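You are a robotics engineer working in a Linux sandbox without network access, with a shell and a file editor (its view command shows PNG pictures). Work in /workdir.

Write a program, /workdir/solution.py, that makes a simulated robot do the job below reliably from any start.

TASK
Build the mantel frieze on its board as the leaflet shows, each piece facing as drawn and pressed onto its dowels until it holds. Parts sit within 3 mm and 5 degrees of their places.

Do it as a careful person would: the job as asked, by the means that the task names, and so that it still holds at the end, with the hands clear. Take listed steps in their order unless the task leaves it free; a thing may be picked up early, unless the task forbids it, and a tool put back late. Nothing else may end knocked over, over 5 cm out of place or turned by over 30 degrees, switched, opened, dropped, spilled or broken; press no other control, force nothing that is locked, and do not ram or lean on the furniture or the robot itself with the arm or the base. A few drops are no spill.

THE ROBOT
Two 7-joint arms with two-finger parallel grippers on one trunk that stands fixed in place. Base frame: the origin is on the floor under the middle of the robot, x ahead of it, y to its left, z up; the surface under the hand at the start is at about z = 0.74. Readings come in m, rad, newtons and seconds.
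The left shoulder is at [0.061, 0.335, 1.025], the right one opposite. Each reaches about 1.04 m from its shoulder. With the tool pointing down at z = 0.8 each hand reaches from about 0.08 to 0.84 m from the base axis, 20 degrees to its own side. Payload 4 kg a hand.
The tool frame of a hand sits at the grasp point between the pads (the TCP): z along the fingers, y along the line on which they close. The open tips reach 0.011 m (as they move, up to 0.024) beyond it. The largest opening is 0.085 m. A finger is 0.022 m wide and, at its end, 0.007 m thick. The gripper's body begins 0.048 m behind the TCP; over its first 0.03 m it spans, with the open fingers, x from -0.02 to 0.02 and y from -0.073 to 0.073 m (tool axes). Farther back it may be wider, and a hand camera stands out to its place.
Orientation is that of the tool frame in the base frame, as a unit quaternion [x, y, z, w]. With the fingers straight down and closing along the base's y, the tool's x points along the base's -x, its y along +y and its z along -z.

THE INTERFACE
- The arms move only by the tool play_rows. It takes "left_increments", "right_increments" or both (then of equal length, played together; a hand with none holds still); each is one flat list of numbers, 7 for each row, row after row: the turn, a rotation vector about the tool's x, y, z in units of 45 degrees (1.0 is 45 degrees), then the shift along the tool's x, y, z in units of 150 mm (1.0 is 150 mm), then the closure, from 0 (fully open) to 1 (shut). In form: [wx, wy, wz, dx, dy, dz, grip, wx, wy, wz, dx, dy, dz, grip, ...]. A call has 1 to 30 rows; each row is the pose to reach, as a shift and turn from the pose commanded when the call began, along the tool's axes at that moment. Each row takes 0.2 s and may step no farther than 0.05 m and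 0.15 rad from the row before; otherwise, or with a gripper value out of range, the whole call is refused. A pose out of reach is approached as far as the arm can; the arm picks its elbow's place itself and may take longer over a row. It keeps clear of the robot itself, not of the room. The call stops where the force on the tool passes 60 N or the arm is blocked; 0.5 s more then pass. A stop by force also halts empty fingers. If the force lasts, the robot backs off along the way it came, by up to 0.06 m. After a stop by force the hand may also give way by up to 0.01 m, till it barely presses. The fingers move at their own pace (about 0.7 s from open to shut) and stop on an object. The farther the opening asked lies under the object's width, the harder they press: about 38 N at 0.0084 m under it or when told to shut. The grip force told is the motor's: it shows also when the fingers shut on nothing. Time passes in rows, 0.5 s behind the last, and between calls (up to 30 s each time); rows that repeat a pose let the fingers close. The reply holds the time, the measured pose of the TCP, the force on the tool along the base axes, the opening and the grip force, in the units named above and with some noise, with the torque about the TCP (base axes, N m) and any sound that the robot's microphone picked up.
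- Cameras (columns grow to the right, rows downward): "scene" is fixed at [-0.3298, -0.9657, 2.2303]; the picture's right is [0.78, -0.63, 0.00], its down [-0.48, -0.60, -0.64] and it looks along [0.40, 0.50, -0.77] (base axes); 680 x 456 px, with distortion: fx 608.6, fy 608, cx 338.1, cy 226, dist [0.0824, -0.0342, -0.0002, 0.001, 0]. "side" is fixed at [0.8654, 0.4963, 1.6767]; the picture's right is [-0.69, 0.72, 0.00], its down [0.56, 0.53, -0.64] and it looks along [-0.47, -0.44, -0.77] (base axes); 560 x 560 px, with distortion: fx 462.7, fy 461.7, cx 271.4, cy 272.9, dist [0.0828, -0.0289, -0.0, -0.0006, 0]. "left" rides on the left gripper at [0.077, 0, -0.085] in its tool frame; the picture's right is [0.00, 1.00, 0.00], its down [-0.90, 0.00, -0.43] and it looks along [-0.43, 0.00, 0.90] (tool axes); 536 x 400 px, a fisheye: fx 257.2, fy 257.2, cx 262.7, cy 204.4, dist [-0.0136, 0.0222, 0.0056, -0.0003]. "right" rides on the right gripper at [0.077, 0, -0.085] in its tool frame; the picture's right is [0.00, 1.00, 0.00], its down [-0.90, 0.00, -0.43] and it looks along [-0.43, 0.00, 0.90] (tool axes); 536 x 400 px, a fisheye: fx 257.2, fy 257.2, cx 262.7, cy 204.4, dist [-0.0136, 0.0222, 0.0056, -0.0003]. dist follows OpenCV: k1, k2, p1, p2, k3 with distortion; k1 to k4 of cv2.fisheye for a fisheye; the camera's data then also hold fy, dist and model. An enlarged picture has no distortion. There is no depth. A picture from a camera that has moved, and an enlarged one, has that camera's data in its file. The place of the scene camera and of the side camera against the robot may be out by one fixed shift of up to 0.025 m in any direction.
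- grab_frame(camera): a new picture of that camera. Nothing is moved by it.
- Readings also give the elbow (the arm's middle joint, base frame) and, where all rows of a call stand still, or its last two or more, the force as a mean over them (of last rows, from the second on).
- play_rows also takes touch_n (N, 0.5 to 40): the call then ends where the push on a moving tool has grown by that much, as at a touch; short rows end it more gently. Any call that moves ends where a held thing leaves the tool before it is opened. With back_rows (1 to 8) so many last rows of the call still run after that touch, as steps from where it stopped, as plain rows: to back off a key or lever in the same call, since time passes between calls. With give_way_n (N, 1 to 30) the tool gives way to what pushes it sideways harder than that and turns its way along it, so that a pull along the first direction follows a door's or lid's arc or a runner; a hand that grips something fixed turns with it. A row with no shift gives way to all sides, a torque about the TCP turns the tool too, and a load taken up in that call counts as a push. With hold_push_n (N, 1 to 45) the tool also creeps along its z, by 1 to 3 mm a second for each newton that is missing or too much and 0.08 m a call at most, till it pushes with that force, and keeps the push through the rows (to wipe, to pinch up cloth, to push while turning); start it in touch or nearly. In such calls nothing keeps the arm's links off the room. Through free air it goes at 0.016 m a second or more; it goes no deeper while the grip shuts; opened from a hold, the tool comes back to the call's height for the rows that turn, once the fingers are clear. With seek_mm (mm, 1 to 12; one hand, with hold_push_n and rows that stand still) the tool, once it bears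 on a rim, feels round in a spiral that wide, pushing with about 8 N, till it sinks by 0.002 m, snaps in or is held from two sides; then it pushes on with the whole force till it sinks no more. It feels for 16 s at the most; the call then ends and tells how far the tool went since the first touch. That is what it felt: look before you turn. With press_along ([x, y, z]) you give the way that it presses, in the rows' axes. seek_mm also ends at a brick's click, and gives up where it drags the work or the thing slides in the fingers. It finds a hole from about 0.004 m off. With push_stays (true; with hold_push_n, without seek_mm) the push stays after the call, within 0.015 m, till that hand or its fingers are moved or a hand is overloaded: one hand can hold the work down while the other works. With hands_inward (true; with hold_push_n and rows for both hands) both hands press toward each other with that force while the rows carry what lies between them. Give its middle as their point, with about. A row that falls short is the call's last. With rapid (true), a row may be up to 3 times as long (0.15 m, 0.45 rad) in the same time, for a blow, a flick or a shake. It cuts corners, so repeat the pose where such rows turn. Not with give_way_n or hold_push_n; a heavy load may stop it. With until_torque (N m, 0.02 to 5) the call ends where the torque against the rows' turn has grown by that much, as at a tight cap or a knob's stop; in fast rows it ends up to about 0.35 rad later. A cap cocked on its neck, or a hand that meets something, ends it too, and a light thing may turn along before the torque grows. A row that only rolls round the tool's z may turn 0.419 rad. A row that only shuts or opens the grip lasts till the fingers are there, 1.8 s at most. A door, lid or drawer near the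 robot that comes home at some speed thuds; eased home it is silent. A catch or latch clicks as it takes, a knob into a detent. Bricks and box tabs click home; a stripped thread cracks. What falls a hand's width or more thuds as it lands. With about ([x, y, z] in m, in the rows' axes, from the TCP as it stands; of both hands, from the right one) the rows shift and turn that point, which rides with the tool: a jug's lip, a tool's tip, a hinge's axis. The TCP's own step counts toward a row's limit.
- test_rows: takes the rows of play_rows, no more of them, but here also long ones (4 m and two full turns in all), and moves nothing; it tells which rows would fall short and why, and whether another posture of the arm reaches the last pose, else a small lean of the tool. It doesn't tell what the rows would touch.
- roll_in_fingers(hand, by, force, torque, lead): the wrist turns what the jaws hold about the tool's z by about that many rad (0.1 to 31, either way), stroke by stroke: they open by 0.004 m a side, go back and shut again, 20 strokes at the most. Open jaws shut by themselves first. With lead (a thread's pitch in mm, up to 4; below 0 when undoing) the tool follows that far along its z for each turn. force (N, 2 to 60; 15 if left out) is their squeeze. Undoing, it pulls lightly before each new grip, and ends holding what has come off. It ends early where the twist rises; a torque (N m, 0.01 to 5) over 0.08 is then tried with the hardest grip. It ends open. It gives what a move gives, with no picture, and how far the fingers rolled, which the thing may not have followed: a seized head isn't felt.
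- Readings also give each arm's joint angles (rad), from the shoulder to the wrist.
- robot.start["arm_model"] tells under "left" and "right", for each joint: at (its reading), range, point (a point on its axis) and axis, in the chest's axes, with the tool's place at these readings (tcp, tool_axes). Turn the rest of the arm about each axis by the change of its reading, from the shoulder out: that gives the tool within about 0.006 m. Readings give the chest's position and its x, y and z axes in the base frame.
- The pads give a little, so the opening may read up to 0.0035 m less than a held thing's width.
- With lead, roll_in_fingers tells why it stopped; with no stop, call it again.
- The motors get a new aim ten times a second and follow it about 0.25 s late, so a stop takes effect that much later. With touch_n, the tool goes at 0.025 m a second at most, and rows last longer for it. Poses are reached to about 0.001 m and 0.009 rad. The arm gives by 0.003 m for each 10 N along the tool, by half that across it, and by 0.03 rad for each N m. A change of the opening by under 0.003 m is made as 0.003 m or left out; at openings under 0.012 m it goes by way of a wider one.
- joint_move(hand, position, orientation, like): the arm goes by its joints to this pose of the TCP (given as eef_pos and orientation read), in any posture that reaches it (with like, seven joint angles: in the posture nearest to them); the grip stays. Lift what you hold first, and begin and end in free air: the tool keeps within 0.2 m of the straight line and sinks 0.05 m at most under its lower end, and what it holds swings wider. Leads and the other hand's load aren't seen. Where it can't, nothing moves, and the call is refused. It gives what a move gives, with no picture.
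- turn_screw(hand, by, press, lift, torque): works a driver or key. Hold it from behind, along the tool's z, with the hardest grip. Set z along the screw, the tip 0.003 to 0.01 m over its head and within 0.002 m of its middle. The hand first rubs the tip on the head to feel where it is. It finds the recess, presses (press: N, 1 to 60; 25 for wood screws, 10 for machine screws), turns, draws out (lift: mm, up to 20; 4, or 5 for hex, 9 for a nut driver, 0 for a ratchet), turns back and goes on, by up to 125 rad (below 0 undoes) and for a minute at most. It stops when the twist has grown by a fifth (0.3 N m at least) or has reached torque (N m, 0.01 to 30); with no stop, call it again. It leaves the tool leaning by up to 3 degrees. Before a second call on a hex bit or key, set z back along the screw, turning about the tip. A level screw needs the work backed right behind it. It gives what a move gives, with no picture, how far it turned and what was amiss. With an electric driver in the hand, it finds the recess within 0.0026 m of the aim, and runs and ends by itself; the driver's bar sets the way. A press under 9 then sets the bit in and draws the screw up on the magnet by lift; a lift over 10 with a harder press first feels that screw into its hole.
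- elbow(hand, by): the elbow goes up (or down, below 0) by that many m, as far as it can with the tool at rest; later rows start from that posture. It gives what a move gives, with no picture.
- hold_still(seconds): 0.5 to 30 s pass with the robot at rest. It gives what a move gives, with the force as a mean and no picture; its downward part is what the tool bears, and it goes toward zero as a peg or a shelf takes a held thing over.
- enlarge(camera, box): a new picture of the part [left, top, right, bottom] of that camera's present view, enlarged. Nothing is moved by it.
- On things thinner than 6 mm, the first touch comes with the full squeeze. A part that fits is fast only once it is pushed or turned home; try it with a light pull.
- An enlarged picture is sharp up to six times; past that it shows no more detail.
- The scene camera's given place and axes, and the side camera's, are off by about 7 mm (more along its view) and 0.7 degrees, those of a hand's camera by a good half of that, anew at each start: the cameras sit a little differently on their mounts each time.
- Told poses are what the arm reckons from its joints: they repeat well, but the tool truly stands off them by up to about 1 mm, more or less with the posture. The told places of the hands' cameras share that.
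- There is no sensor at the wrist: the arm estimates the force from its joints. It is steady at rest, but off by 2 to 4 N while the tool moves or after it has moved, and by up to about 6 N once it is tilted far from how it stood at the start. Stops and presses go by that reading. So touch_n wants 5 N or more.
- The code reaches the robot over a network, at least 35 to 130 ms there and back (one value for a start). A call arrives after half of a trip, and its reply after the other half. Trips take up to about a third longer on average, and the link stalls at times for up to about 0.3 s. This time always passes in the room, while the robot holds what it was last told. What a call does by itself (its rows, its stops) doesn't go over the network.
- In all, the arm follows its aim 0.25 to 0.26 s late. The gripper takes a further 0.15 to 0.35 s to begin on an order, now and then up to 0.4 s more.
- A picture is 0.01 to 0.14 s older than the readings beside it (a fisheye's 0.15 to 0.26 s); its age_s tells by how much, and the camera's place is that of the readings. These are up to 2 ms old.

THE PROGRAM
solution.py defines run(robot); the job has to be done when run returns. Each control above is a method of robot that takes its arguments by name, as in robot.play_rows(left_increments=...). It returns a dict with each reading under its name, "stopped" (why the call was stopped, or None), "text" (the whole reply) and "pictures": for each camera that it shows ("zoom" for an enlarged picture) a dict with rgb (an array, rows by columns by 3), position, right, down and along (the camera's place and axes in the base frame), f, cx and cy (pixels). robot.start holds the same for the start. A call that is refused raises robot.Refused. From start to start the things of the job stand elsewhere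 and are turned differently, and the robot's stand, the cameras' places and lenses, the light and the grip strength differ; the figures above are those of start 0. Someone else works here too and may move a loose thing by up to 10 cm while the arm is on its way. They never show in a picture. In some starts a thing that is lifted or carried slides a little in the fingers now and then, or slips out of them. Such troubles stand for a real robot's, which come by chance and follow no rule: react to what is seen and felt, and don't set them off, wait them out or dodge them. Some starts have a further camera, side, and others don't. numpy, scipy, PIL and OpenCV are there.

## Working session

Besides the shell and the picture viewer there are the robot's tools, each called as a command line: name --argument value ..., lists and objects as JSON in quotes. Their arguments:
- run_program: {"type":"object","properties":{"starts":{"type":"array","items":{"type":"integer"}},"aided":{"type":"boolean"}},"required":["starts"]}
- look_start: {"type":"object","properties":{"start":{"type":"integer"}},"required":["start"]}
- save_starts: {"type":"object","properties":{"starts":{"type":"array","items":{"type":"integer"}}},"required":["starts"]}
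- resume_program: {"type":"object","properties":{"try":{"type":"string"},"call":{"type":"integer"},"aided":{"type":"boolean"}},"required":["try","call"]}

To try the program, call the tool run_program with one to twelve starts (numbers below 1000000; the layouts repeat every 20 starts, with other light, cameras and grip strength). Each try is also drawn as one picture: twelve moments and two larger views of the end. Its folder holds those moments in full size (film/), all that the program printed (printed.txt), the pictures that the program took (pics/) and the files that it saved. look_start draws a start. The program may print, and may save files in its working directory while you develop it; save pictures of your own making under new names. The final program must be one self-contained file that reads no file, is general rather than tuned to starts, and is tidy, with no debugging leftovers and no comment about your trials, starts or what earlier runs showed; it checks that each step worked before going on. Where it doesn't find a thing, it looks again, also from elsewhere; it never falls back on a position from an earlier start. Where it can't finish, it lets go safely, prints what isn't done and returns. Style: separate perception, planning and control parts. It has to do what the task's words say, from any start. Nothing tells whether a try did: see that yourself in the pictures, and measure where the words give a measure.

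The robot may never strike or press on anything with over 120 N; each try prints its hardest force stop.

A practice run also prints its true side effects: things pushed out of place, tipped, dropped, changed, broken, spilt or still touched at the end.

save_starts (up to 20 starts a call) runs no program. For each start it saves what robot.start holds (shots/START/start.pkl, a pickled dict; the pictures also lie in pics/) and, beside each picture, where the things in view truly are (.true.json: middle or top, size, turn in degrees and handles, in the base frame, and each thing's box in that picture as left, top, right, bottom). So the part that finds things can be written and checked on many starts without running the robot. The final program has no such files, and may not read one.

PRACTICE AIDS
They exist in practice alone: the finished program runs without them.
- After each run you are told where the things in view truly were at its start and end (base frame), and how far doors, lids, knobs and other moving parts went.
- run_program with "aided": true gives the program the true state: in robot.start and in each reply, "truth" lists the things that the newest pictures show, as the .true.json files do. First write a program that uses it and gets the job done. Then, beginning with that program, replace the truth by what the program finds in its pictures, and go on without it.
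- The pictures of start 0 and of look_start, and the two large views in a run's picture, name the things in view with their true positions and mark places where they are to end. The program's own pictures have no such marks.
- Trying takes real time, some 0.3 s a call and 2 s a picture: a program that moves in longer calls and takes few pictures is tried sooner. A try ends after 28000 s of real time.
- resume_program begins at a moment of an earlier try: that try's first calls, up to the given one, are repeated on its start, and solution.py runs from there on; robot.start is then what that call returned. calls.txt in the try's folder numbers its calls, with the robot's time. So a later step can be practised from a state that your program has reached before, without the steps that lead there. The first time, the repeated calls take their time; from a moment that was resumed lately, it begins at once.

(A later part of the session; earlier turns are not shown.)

run_program --starts '[104,105,106,107,108,109,110,111,112,113,114,115]'

```text
start 104: the program ran to its end; ended at 1292 s after 713 calls; force stops 0; side effects: none; picture: runs/048_start104/film.png
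truly, at the start (base frame, m): grooved block middle [0.343, 0.519, 0.748], turned 97.0 degrees; grooved block middle [0.445, 0.338, 0.748], turned -151.0 degrees; grooved block middle [0.463, 0.498, 0.748], turned 151.0 degrees; grooved block middle [0.689, 0.289, 0.748], turned -66.0 degrees; round rosette middle [0.332, 0.282, 0.747], turned 106.0 degrees; round rosette middle [0.559, 0.33, 0.747], turned 1.0 degrees; round rosette middle [0.634, 0.453, 0.747], turned -140.0 degrees; dark flat band middle [0.306, 0.012, 0.751], turned -87.0 degrees; toothed strip middle [0.387, -0.387, 0.748], turned 137.0 degrees; toothed strip middle [0.566, -0.321, 0.748], turned 69.0 degrees; toothed strip middle [0.366, -0.501, 0.748], turned -167.0 degrees; toothed strip middle [0.667, -0.296, 0.748], turned -27.0 degrees; rounded moulding middle [0.363, -0.001, 0.753], turned -90.0 degrees; tall block middle [0.481, -0.356, 0.747], turned -144.0 degrees; tall block middle [0.356, -0.306, 0.747], turned 105.0 degrees; tall block middle [0.573, -0.447, 0.747], turned 60.0 degrees
truly, at the end (base frame, m): grooved block middle [0.552, -0.06, 0.767], turned -90.0 degrees; grooved block middle [0.552, 0.18, 0.767], turned -90.0 degrees; grooved block middle [0.552, 0.06, 0.767], turned -90.0 degrees; grooved block middle [0.552, -0.18, 0.767], turned -90.0 degrees; round rosette middle [0.552, 0.0, 0.765], turned 75.0 degrees; round rosette middle [0.552, 0.12, 0.765], turned -24.0 degrees; round rosette middle [0.552, -0.12, 0.765], turned 165.0 degrees; dark flat band middle [0.509, 0.0, 0.769], turned -90.0 degrees; toothed strip middle [0.49, 0.18, 0.766], turned -90.0 degrees; toothed strip middle [0.49, -0.06, 0.766], turned -90.0 degrees; toothed strip middle [0.49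, 0.06, 0.766], turned -90.0 degrees; toothed strip middle [0.49, -0.18, 0.766], turned -90.0 degrees; rounded moulding middle [0.595, 0.0, 0.771], turned -90.0 degrees; tall block middle [0.611, 0.06, 0.775], turned -90.0 degrees; tall block middle [0.611, 0.18, 0.775], turned -90.0 degrees; tall block middle [0.611, -0.18, 0.775], turned 90.0 degrees
985s END 18 hold; ['4314141', (176, 'rosette is not where it was'), 'OK'] slides [] stuck [227, 259, 398, 417]

start 105: the program ran to its end; ended at 1426 s after 767 calls; force stops 0; side effects: none; picture: runs/048_start105/film.png
truly, at the start (base frame, m): grooved block middle [0.747, 0.282, 0.748], turned -104.0 degrees; grooved block middle [0.397, 0.438, 0.748], turned 137.0 degrees; grooved block middle [0.44, 0.294, 0.748], turned -109.0 degrees; grooved block middle [0.547, 0.474, 0.748], turned 141.0 degrees; round rosette middle [0.283, 0.28, 0.747], turned -55.0 degrees; round rosette middle [0.3, 0.365, 0.747], turned 135.0 degrees; round rosette middle [0.707, 0.4, 0.747], turned 140.0 degrees; dark flat band middle [0.332, -0.018, 0.751], turned -90.0 degrees; toothed strip middle [0.375, -0.262, 0.748], turned 103.0 degrees; toothed strip middle [0.509, -0.332, 0.748], turned -89.0 degrees; toothed strip middle [0.562, -0.365, 0.748], turned 167.0 degrees; toothed strip middle [0.414, -0.497, 0.748], turned -168.0 degrees; rounded moulding middle [0.366, 0.0, 0.753], turned -90.0 degrees; tall block middle [0.488, -0.474, 0.747], turned -69.0 degrees; tall block middle [0.334, -0.336, 0.747], turned 133.0 degrees; tall block middle [0.718, -0.4, 0.747], turned 177.0 degrees
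truly, at the end (base frame, m): grooved block middle [0.552, -0.18, 0.767], turned -90.0 degrees; grooved block middle [0.552, 0.06, 0.767], turned -90.0 degrees; grooved block middle [0.552, 0.18, 0.767], turned -90.0 degrees; grooved block middle [0.552, -0.06, 0.767], turned -90.0 degrees; round rosette middle [0.552, -0.12, 0.765], turned -81.0 degrees; round rosette middle [0.552, 0.0, 0.765], turned 107.0 degrees; round rosette middle [0.552, 0.12, 0.765], turned 105.0 degrees; dark flat band middle [0.509, -0.001, 0.769], turned -90.0 degrees; toothed strip middle [0.49, 0.179, 0.766], turned -89.0 degrees; toothed strip middle [0.49, -0.181, 0.766], turned -90.0 degrees; toothed strip middle [0.49, 0.059, 0.766], turned -90.0 degrees; toothed strip middle [0.49, -0.061, 0.766], turned -90.0 degrees; rounded moulding middle [0.595, 0.0, 0.771], turned -90.0 degrees; tall block middle [0.611, -0.18, 0.775], turned 90.0 degrees; tall block middle [0.611, -0.06, 0.775], turned -90.0 degrees; tall block middle [0.611, 0.06, 0.775], turned -90.0 degrees
1075s END 18 hold; ['4324041', (633, 'redo -0'), 'OK'] slides [] stuck [188, 328, 358, 377, 630, 636, 699]

start 106: the program ran to its end; ended at 1447 s after 791 calls; force stops 0; side effects: none; picture: runs/048_start106/film.png
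truly, at the start (base frame, m): grooved block middle [0.528, 0.33, 0.748], turned -139.0 degrees; grooved block middle [0.648, 0.505, 0.748], turned 135.0 degrees; grooved block middle [0.809, 0.377, 0.748], turned -166.0 degrees; grooved block middle [0.705, 0.317, 0.748], turned 173.0 degrees; round rosette middle [0.619, 0.293, 0.747], turned -11.0 degrees; round rosette middle [0.811, 0.468, 0.747], turned 114.0 degrees; round rosette middle [0.547, 0.467, 0.747], turned -111.0 degrees; dark flat band middle [0.454, 0.006, 0.751], turned -93.0 degrees; toothed strip middle [0.507, -0.426, 0.748], turned -173.0 degrees; toothed strip middle [0.876, -0.381, 0.748], turned -19.0 degrees; toothed strip middle [0.699, -0.305, 0.748], turned 57.0 degrees; toothed strip middle [0.478, -0.381, 0.748], turned -169.0 degrees; rounded moulding middle [0.503, 0.021, 0.753], turned -91.0 degrees; tall block middle [0.619, -0.394, 0.747], turned 152.0 degrees; tall block middle [0.832, -0.287, 0.747], turned -102.0 degrees; tall block middle [0.495, -0.313, 0.747], turned -9.0 degrees
truly, at the end (base frame, m): grooved block middle [0.702, 0.179, 0.767], turned -90.0 degrees; grooved block middle [0.702, -0.181, 0.767], turned -90.0 degrees; grooved block middle [0.702, -0.061, 0.767], turned -90.0 degrees; grooved block middle [0.702, 0.059, 0.767], turned -90.0 degrees; round rosette middle [0.702, -0.001, 0.765], turned -43.0 degrees; round rosette middle [0.702, -0.121, 0.765], turned 59.0 degrees; round rosette middle [0.702, 0.119, 0.765], turned -136.0 degrees; dark flat band middle [0.659, -0.001, 0.769], turned -90.0 degrees; toothed strip middle [0.64, -0.181, 0.766], turned -90.0 degrees; toothed strip middle [0.64, 0.179, 0.766], turned -90.0 degrees; toothed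 strip middle [0.64, 0.059, 0.766], turned -90.0 degrees; toothed strip middle [0.64, -0.061, 0.766], turned -90.0 degrees; rounded moulding middle [0.746, -0.001, 0.771], turned -90.0 degrees; tall block middle [0.761, -0.061, 0.775], turned -90.0 degrees; tall block middle [0.761, 0.059, 0.775], turned -90.0 degrees; tall block middle [0.761, -0.181, 0.775], turned 90.0 degrees
1079s END 18 hold; ['4324041', (167, 'fingers did not close on grooved block as they should'), 'OK'] slides [392, 420, 505, 548, 717, 720] stuck [192, 427, 615, 671, 725]

start 107: the program ran to its end; ended at 1431 s after 784 calls; force stops 0; side effects: none; picture: runs/048_start107/film.png
truly, at the start (base frame, m): grooved block middle [0.484, 0.317, 0.748], turned 136.0 degrees; grooved block middle [0.624, 0.32, 0.748], turned 17.0 degrees; grooved block middle [0.573, 0.432, 0.748], turned -154.0 degrees; grooved block middle [0.286, 0.494, 0.748], turned 154.0 degrees; round rosette middle [0.286, 0.344, 0.747], turned 163.0 degrees; round rosette middle [0.401, 0.451, 0.747], turned 132.0 degrees; round rosette middle [0.398, 0.343, 0.747], turned -77.0 degrees; dark flat band middle [0.261, -0.025, 0.751], turned -90.0 degrees; toothed strip middle [0.421, -0.438, 0.748], turned 19.0 degrees; toothed strip middle [0.479, -0.296, 0.748], turned 22.0 degrees; toothed strip middle [0.572, -0.419, 0.748], turned 15.0 degrees; toothed strip middle [0.407, -0.297, 0.748], turned -118.0 degrees; rounded moulding middle [0.314, -0.032, 0.753], turned -90.0 degrees; tall block middle [0.34, -0.342, 0.747], turned -103.0 degrees; tall block middle [0.714, -0.309, 0.747], turned -19.0 degrees; tall block middle [0.589, -0.29, 0.747], turned -6.0 degrees
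truly, at the end (base frame, m): grooved block middle [0.502, 0.18, 0.767], turned -90.0 degrees; grooved block middle [0.501, -0.18, 0.767], turned -90.0 degrees; grooved block middle [0.502, 0.06, 0.767], turned -90.0 degrees; grooved block middle [0.502, -0.06, 0.767], turned -90.0 degrees; round rosette middle [0.502, 0.0, 0.765], turned 133.0 degrees; round rosette middle [0.502, 0.12, 0.765], turned 102.0 degrees; round rosette middle [0.502, -0.12, 0.765], turned -136.0 degrees; dark flat band middle [0.459, 0.0, 0.769], turned -90.0 degrees; toothed strip middle [0.44, -0.06, 0.766], turned -90.0 degrees; toothed strip middle [0.44, -0.18, 0.766], turned -90.0 degrees; toothed strip middle [0.44, 0.06, 0.766], turned -90.0 degrees; toothed strip middle [0.44, 0.18, 0.766], turned -90.0 degrees; rounded moulding middle [0.545, 0.0, 0.771], turned -90.0 degrees; tall block middle [0.561, 0.06, 0.775], turned -90.0 degrees; tall block middle [0.561, -0.18, 0.775], turned 90.0 degrees; tall block middle [0.561, -0.06, 0.775], turned -90.0 degrees
1099s END 18 hold; ['4314141', (57, 'grooved block is not where it was'), (232, 'redo -0'), (240, 'redo -0'), (248, 'redo -0'), (256, 'redo 0'), (256, 'rosette does not go onto its dowels'), 'OK'] slides [606] stuck [138, 229, 237, 245, 253, 367, 432, 453]

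start 108: the program ran to its end; ended at 3248 s after 1159 calls; force stops 0; side effects: none; picture: runs/048_start108/film.png
truly, at the start (base frame, m): grooved block middle [0.595, 0.401, 0.748], turned -24.0 degrees; grooved block middle [0.429, 0.41, 0.748], turned -48.0 degrees; grooved block middle [0.65, 0.495, 0.748], turned 106.0 degrees; grooved block middle [0.709, 0.393, 0.748], turned -57.0 degrees; round rosette middle [0.484, 0.613, 0.747], turned -94.0 degrees; round rosette middle [0.408, 0.598, 0.747], turned 118.0 degrees; round rosette middle [0.754, 0.612, 0.747], turned 84.0 degrees; dark flat band middle [0.422, 0.104, 0.751], turned -91.0 degrees; toothed strip middle [0.494, -0.249, 0.748], turned -139.0 degrees; toothed strip middle [0.426, -0.301, 0.748], turned 177.0 degrees; toothed strip middle [0.523, -0.339, 0.748], turned 139.0 degrees; toothed strip middle [0.689, -0.213, 0.748], turned -145.0 degrees; rounded moulding middle [0.464, 0.102, 0.753], turned -92.0 degrees; tall block middle [0.614, -0.343, 0.747], turned 3.0 degrees; tall block middle [0.867, -0.101, 0.747], turned 167.0 degrees; tall block middle [0.559, -0.178, 0.747], turned -72.0 degrees
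truly, at the end (base frame, m): grooved block middle [0.595, 0.401, 0.748], turned -24.0 degrees; grooved block middle [0.429, 0.41, 0.748], turned -48.0 degrees; grooved block middle [0.65, 0.495, 0.748], turned 106.0 degrees; grooved block middle [0.709, 0.393, 0.748], turned -57.0 degrees; round rosette middle [0.484, 0.613, 0.747], turned -94.0 degrees; round rosette middle [0.408, 0.598, 0.747], turned 118.0 degrees; round rosette middle [0.754, 0.612, 0.747], turned 84.0 degrees; dark flat band middle [0.422, 0.104, 0.751], turned -91.0 degrees; toothed strip middle [0.494, -0.249, 0.748], turned -139.0 degrees; toothed strip middle [0.426, -0.301, 0.748], turned 177.0 degrees; toothed strip middle [0.523, -0.339, 0.748], turned 139.0 degrees; toothed strip middle [0.689, -0.213, 0.748], turned -145.0 degrees; rounded moulding middle [0.464, 0.102, 0.753], turned -92.0 degrees; tall block middle [0.614, -0.343, 0.747], turned 3.0 degrees; tall block middle [0.867, -0.101, 0.747], turned 167.0 degrees; tall block middle [0.559, -0.178, 0.747], turned -72.0 degrees
1474s END 0 hold; [(39, "board's dowels did not show"), (78, "board's dowels did not show"), (115, "board's dowels did not show"), (154, "board's dowels did not show"), (194, "board's dowels did not show"), (233, "board's dowels did not show"), (270, "board's dowels did not show"), (307, "board's dowels did not show"), (347, "board's dowels did not show"), (386, "board's dowels did not show"), (425, "board's dowels did not show"), (462, "board's dowels did not show"), (502, "board's dowels did not show"), (541, "board's dowels did not show"), (580, "board's dowels did not show"), (619, "board's dowels did not show"), (659, "board's dowels did not show"), (698, "board's dowels did not show"), (735, "board's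 dowels did not show"), (772, "board's dowels did not show"), (812, "board's dowels did not show"), (851, "board's dowels did not show"), (888, "board's dowels did not show"), (925, "board's dowels did not show"), (965, "board's dowels did not show"), (1004, "board's dowels did not show"), (1041, "board's dowels did not show"), (1078, "board's dowels did not show"), (1118, "board's dowels did not show"), (1157, "board's dowels did not show"), (1157, 'GIVEUP', "board's dowels did not show")] slides [] stuck []

start 109: the program ran to its end; ended at 1540 s after 829 calls; force stops 0; side effects: none; picture: runs/048_start109/film.png
truly, at the start (base frame, m): grooved block middle [0.595, 0.34, 0.748], turned 112.0 degrees; grooved block middle [0.583, 0.433, 0.748], turned 143.0 degrees; grooved block middle [0.413, 0.421, 0.748], turned -8.0 degrees; grooved block middle [0.689, 0.473, 0.748], turned -14.0 degrees; round rosette middle [0.333, 0.374, 0.747], turned -123.0 degrees; round rosette middle [0.438, 0.547, 0.747], turned 95.0 degrees; round rosette middle [0.333, 0.551, 0.747], turned 125.0 degrees; dark flat band middle [0.329, 0.05, 0.751], turned -88.0 degrees; toothed strip middle [0.404, -0.35, 0.748], turned 116.0 degrees; toothed strip middle [0.62, -0.365, 0.748], turned -88.0 degrees; toothed strip middle [0.505, -0.342, 0.748], turned 119.0 degrees; toothed strip middle [0.306, -0.304, 0.748], turned 22.0 degrees; rounded moulding middle [0.378, 0.066, 0.753], turned -90.0 degrees; tall block middle [0.444, -0.248, 0.747], turned -90.0 degrees; tall block middle [0.636, -0.264, 0.747], turned 90.0 degrees; tall block middle [0.351, -0.23, 0.747], turned 72.0 degrees
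truly, at the end (base frame, m): grooved block middle [0.552, -0.13, 0.767], turned -90.0 degrees; grooved block middle [0.552, 0.23, 0.767], turned -90.0 degrees; grooved block middle [0.552, 0.11, 0.767], turned -90.0 degrees; grooved block middle [0.552, -0.01, 0.767], turned -90.0 degrees; round rosette middle [0.552, 0.05, 0.765], turned 175.0 degrees; round rosette middle [0.552, 0.17, 0.765], turned 67.0 degrees; round rosette middle [0.552, -0.07, 0.765], turned 69.0 degrees; dark flat band middle [0.509, 0.05, 0.769], turned -90.0 degrees; toothed strip middle [0.49, 0.11, 0.766], turned -90.0 degrees; toothed strip middle [0.49, 0.23, 0.766], turned -90.0 degrees; toothed strip middle [0.49, -0.01, 0.766], turned -90.0 degrees; toothed strip middle [0.49, -0.13, 0.766], turned -90.0 degrees; rounded moulding middle [0.595, 0.05, 0.771], turned -90.0 degrees; tall block middle [0.611, -0.13, 0.775], turned -90.0 degrees; tall block middle [0.611, -0.01, 0.775], turned -90.0 degrees; tall block middle [0.611, 0.23, 0.775], turned -90.0 degrees
1093s END 18 hold; ['4314141', (520, 'tall block slipped out'), (618, 'redo -1'), (704, 'tall block slipped out'), 'OK'] slides [98] stuck [389, 419, 564, 615, 680, 750]

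start 110: the program ran to its end; ended at 1443 s after 797 calls; force stops 0; side effects: none; picture: runs/048_start110/film.png
truly, at the start (base frame, m): grooved block middle [0.798, 0.355, 0.748], turned 97.0 degrees; grooved block middle [0.462, 0.475, 0.748], turned -83.0 degrees; grooved block middle [0.601, 0.29, 0.748], turned -65.0 degrees; grooved block middle [0.735, 0.253, 0.748], turned 56.0 degrees; round rosette middle [0.473, 0.255, 0.747], turned -31.0 degrees; round rosette middle [0.495, 0.367, 0.747], turned 47.0 degrees; round rosette middle [0.65, 0.458, 0.747], turned -85.0 degrees; dark flat band middle [0.41, -0.04, 0.751], turned -88.0 degrees; toothed strip middle [0.835, -0.316, 0.748], turned 95.0 degrees; toothed strip middle [0.663, -0.459, 0.748], turned 174.0 degrees; toothed strip middle [0.439, -0.363, 0.748], turned 88.0 degrees; toothed strip middle [0.501, -0.455, 0.748], turned 127.0 degrees; rounded moulding middle [0.456, -0.103, 0.753], turned -91.0 degrees; tall block middle [0.668, -0.385, 0.747], turned -3.0 degrees; tall block middle [0.516, -0.322, 0.747], turned -44.0 degrees; tall block middle [0.58, -0.411, 0.747], turned 133.0 degrees
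truly, at the end (base frame, m): grooved block middle [0.652, -0.11, 0.767], turned -90.0 degrees; grooved block middle [0.652, -0.23, 0.767], turned -90.0 degrees; grooved block middle [0.652, 0.01, 0.767], turned -90.0 degrees; grooved block middle [0.652, 0.13, 0.767], turned -90.0 degrees; round rosette middle [0.652, -0.05, 0.765], turned -60.0 degrees; round rosette middle [0.652, 0.07, 0.765], turned 18.0 degrees; round rosette middle [0.652, -0.17, 0.765], turned -113.0 degrees; dark flat band middle [0.609, -0.05, 0.769], turned -90.0 degrees; toothed strip middle [0.59, 0.13, 0.766], turned -90.0 degrees; toothed strip middle [0.59, -0.23, 0.766], turned -90.0 degrees; toothed strip middle [0.59, 0.01, 0.766], turned -90.0 degrees; toothed strip middle [0.59, -0.11, 0.766], turned -90.0 degrees; rounded moulding middle [0.696, -0.05, 0.771], turned -90.0 degrees; tall block middle [0.711, 0.01, 0.775], turned -90.0 degrees; tall block middle [0.711, -0.23, 0.775], turned 90.0 degrees; tall block middle [0.711, -0.11, 0.775], turned -90.0 degrees
1065s END 18 hold; ['4314141', (457, 'redo -0'), 'OK'] slides [751] stuck [454, 461]

start 111: the program ran to its end; ended at 1362 s after 731 calls; force stops 0; side effects: none; picture: runs/048_start111/film.png
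truly, at the start (base frame, m): grooved block middle [0.393, 0.506, 0.748], turned 54.0 degrees; grooved block middle [0.491, 0.285, 0.748], turned 118.0 degrees; grooved block middle [0.843, 0.28, 0.748], turned -3.0 degrees; grooved block middle [0.728, 0.441, 0.748], turned -179.0 degrees; round rosette middle [0.532, 0.465, 0.747], turned -150.0 degrees; round rosette middle [0.47, 0.366, 0.747], turned 88.0 degrees; round rosette middle [0.377, 0.335, 0.747], turned 80.0 degrees; dark flat band middle [0.386, 0.024, 0.751], turned 90.0 degrees; toothed strip middle [0.649, -0.371, 0.748], turned 86.0 degrees; toothed strip middle [0.61, -0.294, 0.748], turned 140.0 degrees; toothed strip middle [0.549, -0.375, 0.748], turned 133.0 degrees; toothed strip middle [0.722, -0.369, 0.748], turned -118.0 degrees; rounded moulding middle [0.416, 0.0, 0.753], turned -90.0 degrees; tall block middle [0.706, -0.262, 0.747], turned 42.0 degrees; tall block middle [0.836, -0.324, 0.747], turned 24.0 degrees; tall block middle [0.423, -0.516, 0.747], turned 89.0 degrees
truly, at the end (base frame, m): grooved block middle [0.602, -0.06, 0.767], turned -90.0 degrees; grooved block middle [0.602, 0.18, 0.767], turned -91.0 degrees; grooved block middle [0.602, -0.18, 0.767], turned -90.0 degrees; grooved block middle [0.602, 0.06, 0.767], turned -90.0 degrees; round rosette middle [0.602, 0.12, 0.765], turned 174.0 degrees; round rosette middle [0.602, 0.0, 0.765], turned 56.0 degrees; round rosette middle [0.602, -0.12, 0.765], turned 47.0 degrees; dark flat band middle [0.559, 0.0, 0.769], turned 90.0 degrees; toothed strip middle [0.54, -0.06, 0.766], turned -90.0 degrees; toothed strip middle [0.54, 0.06, 0.766], turned -90.0 degrees; toothed strip middle [0.54, 0.18, 0.766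], turned -90.0 degrees; toothed strip middle [0.54, -0.18, 0.766], turned -90.0 degrees; rounded moulding middle [0.646, 0.0, 0.771], turned -90.0 degrees; tall block middle [0.661, -0.06, 0.775], turned -90.0 degrees; tall block middle [0.661, 0.18, 0.775], turned 90.0 degrees; tall block middle [0.661, 0.06, 0.775], turned -90.0 degrees
961s END 18 hold; ['4324041', 'Every piece was pressed home, but a last look did not show these in place: toothed strip.'] slides [493, 533] stuck [411, 515, 556]

start 112: the program ran to its end; ended at 1283 s after 700 calls; force stops 0; side effects: none; picture: runs/048_start112/film.png
truly, at the start (base frame, m): grooved block middle [0.493, 0.369, 0.748], turned 14.0 degrees; grooved block middle [0.462, 0.284, 0.748], turned 100.0 degrees; grooved block middle [0.549, 0.494, 0.748], turned 8.0 degrees; grooved block middle [0.643, 0.313, 0.748], turned 23.0 degrees; round rosette middle [0.422, 0.461, 0.747], turned 81.0 degrees; round rosette middle [0.39, 0.372, 0.747], turned -17.0 degrees; round rosette middle [0.671, 0.422, 0.747], turned 148.0 degrees; dark flat band middle [0.31, 0.024, 0.751], turned -92.0 degrees; toothed strip middle [0.553, -0.381, 0.748], turned -41.0 degrees; toothed strip middle [0.369, -0.499, 0.748], turned 96.0 degrees; toothed strip middle [0.473, -0.364, 0.748], turned 90.0 degrees; toothed strip middle [0.414, -0.291, 0.748], turned 141.0 degrees; rounded moulding middle [0.368, 0.018, 0.753], turned -93.0 degrees; tall block middle [0.345, -0.394, 0.747], turned -143.0 degrees; tall block middle [0.505, -0.287, 0.747], turned -91.0 degrees; tall block middle [0.475, -0.51, 0.747], turned -178.0 degrees
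truly, at the end (base frame, m): grooved block middle [0.552, -0.06, 0.767], turned -90.0 degrees; grooved block middle [0.552, 0.18, 0.767], turned -90.0 degrees; grooved block middle [0.552, 0.06, 0.767], turned -90.0 degrees; grooved block middle [0.552, -0.18, 0.767], turned -90.0 degrees; round rosette middle [0.552, 0.0, 0.765], turned 53.0 degrees; round rosette middle [0.552, -0.12, 0.765], turned -47.0 degrees; round rosette middle [0.552, 0.12, 0.765], turned 122.0 degrees; dark flat band middle [0.509, 0.0, 0.769], turned -90.0 degrees; toothed strip middle [0.49, -0.18, 0.766], turned -90.0 degrees; toothed strip middle [0.49, -0.06, 0.766], turned -90.0 degrees; toothed strip middle [0.49, 0.06, 0.766], turned -90.0 degrees; toothed strip middle [0.49, 0.18, 0.766], turned -90.0 degrees; rounded moulding middle [0.595, 0.0, 0.771], turned -90.0 degrees; tall block middle [0.611, 0.18, 0.775], turned -90.0 degrees; tall block middle [0.611, -0.18, 0.775], turned -90.0 degrees; tall block middle [0.611, 0.06, 0.775], turned -90.0 degrees
930s END 18 hold; ['4314141', (583, 'redo -0'), 'OK'] slides [] stuck [219, 249, 388, 542, 580]

start 113: the program ran to its end; ended at 4367 s after 1539 calls; force stops 0; side effects: none; picture: runs/048_start113/film.png
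truly, at the start (base frame, m): grooved block middle [0.428, 0.442, 0.748], turned 136.0 degrees; grooved block middle [0.805, 0.234, 0.748], turned 103.0 degrees; grooved block middle [0.609, 0.426, 0.748], turned 30.0 degrees; grooved block middle [0.614, 0.254, 0.748], turned 1.0 degrees; round rosette middle [0.447, 0.258, 0.747], turned 58.0 degrees; round rosette middle [0.419, 0.345, 0.747], turned 113.0 degrees; round rosette middle [0.519, 0.349, 0.747], turned 128.0 degrees; dark flat band middle [0.353, -0.074, 0.751], turned -87.0 degrees; toothed strip middle [0.376, -0.503, 0.748], turned -139.0 degrees; toothed strip middle [0.613, -0.467, 0.748], turned 66.0 degrees; toothed strip middle [0.714, -0.39, 0.748], turned 108.0 degrees; toothed strip middle [0.491, -0.362, 0.748], turned 130.0 degrees; rounded moulding middle [0.415, -0.053, 0.753], turned -88.0 degrees; tall block middle [0.571, -0.364, 0.747], turned -78.0 degrees; tall block middle [0.371, -0.387, 0.747], turned 97.0 degrees; tall block middle [0.801, -0.298, 0.747], turned 115.0 degrees
truly, at the end (base frame, m): grooved block middle [0.602, -0.111, 0.767], turned -90.0 degrees; grooved block middle [0.602, -0.231, 0.767], turned -90.0 degrees; grooved block middle [0.602, 0.129, 0.767], turned -90.0 degrees; grooved block middle [0.602, 0.009, 0.767], turned -90.0 degrees; round rosette middle [0.602, -0.171, 0.765], turned 28.0 degrees; round rosette middle [0.602, 0.069, 0.765], turned 107.0 degrees; round rosette middle [0.602, -0.051, 0.765], turned 95.0 degrees; dark flat band middle [0.559, -0.051, 0.769], turned -90.0 degrees; toothed strip middle [0.54, -0.231, 0.766], turned -90.0 degrees; toothed strip middle [0.54, 0.009, 0.766], turned -90.0 degrees; toothed strip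 middle [0.54, -0.111, 0.766], turned -90.0 degrees; toothed strip middle [0.54, 0.129, 0.766], turned -90.0 degrees; rounded moulding middle [0.646, -0.051, 0.771], turned -90.0 degrees; tall block middle [0.661, -0.111, 0.775], turned -90.0 degrees; tall block middle [0.661, -0.231, 0.775], turned -90.0 degrees; tall block middle [0.661, 0.129, 0.775], turned -90.0 degrees
4376s END 18 hold; ['4324041', (748, 'cornice slipped out'), (768, 'cornice slipped out'), (792, 'fingers did not close on cornice as they should'), (822, 'fingers did not close on cornice as they should'), (847, 'fingers did not close on cornice as they should'), (875, 'fingers did not close on cornice as they should'), (901, 'fingers did not close on cornice as they should'), (926, 'fingers did not close on cornice as they should'), (954, 'fingers did not close on cornice as they should'), (981, 'fingers did not close on cornice as they should'), (1007, 'fingers did not close on cornice as they should'), (1036, 'fingers did not close on cornice as they should'), (1062, 'fingers did not close on cornice as they should'), (1094, 'fingers did not close on cornice as they should'), (1122, 'fingers did not close on cornice as they should'), (1147, 'fingers did not close on cornice as they should'), (1175, 'fingers did not close on cornice as they should'), (1202, 'fingers did not close on cornice as they should'), (1227, 'fingers did not close on cornice as they should'), (1253, 'fingers did not close on cornice as they should'), (1284, 'fingers did not close on cornice as they should'), (1312, 'fingers did not close on cornice as they should'), (1341, 'fingers did not close on cornice as they should'), (1367, 'fingers did not close on cornice as they should'), (1394, 'fingers did not close on cornice as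 they should'), (1421, 'fingers did not close on cornice as they should'), (1447, 'cornice slipped out'), (1449, 'left hand did not get to its pose'), (1475, 'survey'), 'OK'] slides [343] stuck [213, 653, 721]

start 114: the program ran to its end; ended at 1393 s after 762 calls; force stops 0; side effects: none; picture: runs/048_start114/film.png
truly, at the start (base frame, m): grooved block middle [0.438, 0.384, 0.748], turned 138.0 degrees; grooved block middle [0.559, 0.31, 0.748], turned 55.0 degrees; grooved block middle [0.659, 0.352, 0.748], turned 177.0 degrees; grooved block middle [0.823, 0.256, 0.748], turned 116.0 degrees; round rosette middle [0.376, 0.502, 0.747], turned -74.0 degrees; round rosette middle [0.467, 0.257, 0.747], turned 161.0 degrees; round rosette middle [0.495, 0.491, 0.747], turned 42.0 degrees; dark flat band middle [0.366, 0.008, 0.751], turned -92.0 degrees; toothed strip middle [0.516, -0.332, 0.748], turned -13.0 degrees; toothed strip middle [0.541, -0.394, 0.748], turned -89.0 degrees; toothed strip middle [0.614, -0.291, 0.748], turned 104.0 degrees; toothed strip middle [0.655, -0.459, 0.748], turned -162.0 degrees; rounded moulding middle [0.407, -0.008, 0.753], turned -90.0 degrees; tall block middle [0.366, -0.409, 0.747], turned 21.0 degrees; tall block middle [0.826, -0.277, 0.747], turned -10.0 degrees; tall block middle [0.702, -0.322, 0.747], turned -78.0 degrees
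truly, at the end (base frame, m): grooved block middle [0.602, -0.181, 0.767], turned -90.0 degrees; grooved block middle [0.602, -0.061, 0.767], turned -90.0 degrees; grooved block middle [0.602, 0.179, 0.767], turned -90.0 degrees; grooved block middle [0.602, 0.059, 0.767], turned -90.0 degrees; round rosette middle [0.602, -0.001, 0.765], turned -103.0 degrees; round rosette middle [0.602, -0.121, 0.765], turned 134.0 degrees; round rosette middle [0.602, 0.119, 0.765], turned 15.0 degrees; dark flat band middle [0.559, 0.0, 0.769], turned -90.0 degrees; toothed strip middle [0.54, -0.18, 0.766], turned -90.0 degrees; toothed strip middle [0.54, -0.06, 0.766], turned -90.0 degrees; toothed strip middle [0.54, 0.06, 0.766], turned -90.0 degrees; toothed strip middle [0.54, 0.18, 0.766], turned -91.0 degrees; rounded moulding middle [0.646, -0.001, 0.771], turned -90.0 degrees; tall block middle [0.661, -0.181, 0.775], turned -90.0 degrees; tall block middle [0.661, 0.179, 0.775], turned 90.0 degrees; tall block middle [0.661, 0.059, 0.775], turned 90.0 degrees
1039s END 18 hold; ['4324041', (517, 'redo -0'), (619, 'redo -0'), (636, 'drag'), (725, 'redo -0'), 'Every piece was pressed home, but a last look did not show these in place: toothed strip.'] slides [] stuck [224, 514, 566, 616, 720]

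start 115: the program ran to its end; ended at 1538 s after 821 calls; force stops 0; side effects: none; picture: runs/048_start115/film.png
truly, at the start (base frame, m): grooved block middle [0.427, 0.287, 0.748], turned -168.0 degrees; grooved block middle [0.513, 0.23, 0.748], turned -19.0 degrees; grooved block middle [0.761, 0.262, 0.748], turned 118.0 degrees; grooved block middle [0.659, 0.232, 0.748], turned -84.0 degrees; round rosette middle [0.563, 0.42, 0.747], turned 168.0 degrees; round rosette middle [0.674, 0.318, 0.747], turned -106.0 degrees; round rosette middle [0.529, 0.342, 0.747], turned -60.0 degrees; dark flat band middle [0.352, -0.076, 0.751], turned -88.0 degrees; toothed strip middle [0.484, -0.396, 0.748], turned 81.0 degrees; toothed strip middle [0.371, -0.43, 0.748], turned -178.0 degrees; toothed strip middle [0.467, -0.491, 0.748], turned 11.0 degrees; toothed strip middle [0.629, -0.338, 0.748], turned 28.0 degrees; rounded moulding middle [0.414, -0.082, 0.753], turned -92.0 degrees; tall block middle [0.702, -0.538, 0.747], turned -178.0 degrees; tall block middle [0.378, -0.372, 0.747], turned 62.0 degrees; tall block middle [0.734, 0.016, 0.757], turned 96.0 degrees
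truly, at the end (base frame, m): grooved block middle [0.602, 0.13, 0.767], turned -90.0 degrees; grooved block middle [0.602, 0.01, 0.767], turned -90.0 degrees; grooved block middle [0.602, -0.23, 0.767], turned -90.0 degrees; grooved block middle [0.602, -0.11, 0.767], turned -90.0 degrees; round rosette middle [0.602, 0.07, 0.765], turned 136.0 degrees; round rosette middle [0.602, -0.17, 0.765], turned -135.0 degrees; round rosette middle [0.602, -0.05, 0.765], turned -92.0 degrees; dark flat band middle [0.559, -0.05, 0.769], turned -90.0 degrees; toothed strip middle [0.54, 0.13, 0.766], turned -90.0 degrees; toothed strip middle [0.54, 0.01, 0.766], turned -90.0 degrees; toothed strip middle [0.54, -0.23, 0.766], turned -90.0 degrees; toothed strip middle [0.54, -0.11, 0.766], turned -90.0 degrees; rounded moulding middle [0.646, -0.05, 0.771], turned -90.0 degrees; tall block middle [0.661, 0.01, 0.775], turned -90.0 degrees; tall block middle [0.661, -0.11, 0.775], turned -90.0 degrees; tall block middle [0.661, 0.13, 0.775], turned 90.0 degrees
1107s END 18 hold; ['4324041', (164, 'grooved block slipped out'), (587, 'tall block slipped out'), (703, 'cornice slipped out'), (724, 'cornice slipped out'), 'OK'] slides [426] stuck [301, 645]
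```

```bash
cd /workdir; ls; wc -l src/*.py; ls runs | tail -30
```

```text
__pycache__
ba.py
ba2.py
build.sh
data
dev.py
dims.py
dims2.py
e1.py
e2.py
e3.py
e4.py
e5.py
e6.py
e7.py
e8.py
ed1.py
hooks.py
hv.py
mk.sh
mont.py
pics
pr.sh
runs
rv.py
seg.sh
shots
sol_021.py
solution.py
src
src_bak1
src_bak2
src_bak3
src_bak4
src_bak5
st.py
start0
sub.py
sv.py
t1.py
t10.py
t11.py
t12.py
t13.py
t14.py
t15.py
t16.py
t17.py
t18.py
t19.py
t2.py
t20.py
t21.py
t22.py
t23.py
t24.py
t25.py
t26.py
t27.py
t28.py
t29.py
t3.py
t30.py
t31.py
t32.py
t33.py
t34.py
t35.py
t36.py
t37.py
t38.py
t39.py
t4.py
t40.py
t41.py
t42.py
t43.py
t44.py
t45.py
t46.py
t47.py
t48.py
t49.py
t5.py
t50.py
t51.py
t52.py
t53.py
t54.py
t55.py
t56.py
t57.py
t58.py
t6.py
t7.py
t8.py
t9.py
top.py
v
xl2.py
xl3.py
xlib.py
    20 src/00_head.py
   196 src/10_geometry.py
   206 src/20_parts.py
    99 src/25_scene.py
   134 src/30_fit.py
    78 src/32_board.py
    29 src/34_calibrate.py
   108 src/36_survey.py
   189 src/38_pieces.py
   209 src/39_fallen.py
   131 src/39z_track.py
   105 src/40_reach.py
   450 src/45_plan.py
   132 src/60_control.py
   665 src/70_job.py
  2751 total
044_start88
044_start89
044_start90
044_start91
045_start100
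045_start101
045_start102
045_start103
045_start92
045_start93
045_start94
045_start95
045_start96
045_start97
045_start98
045_start99
046_start103
047_start103
048_start104
048_start105
048_start106
048_start107
048_start108
048_start109
048_start110
048_start111
048_start112
048_start113
048_start114
048_start115
```

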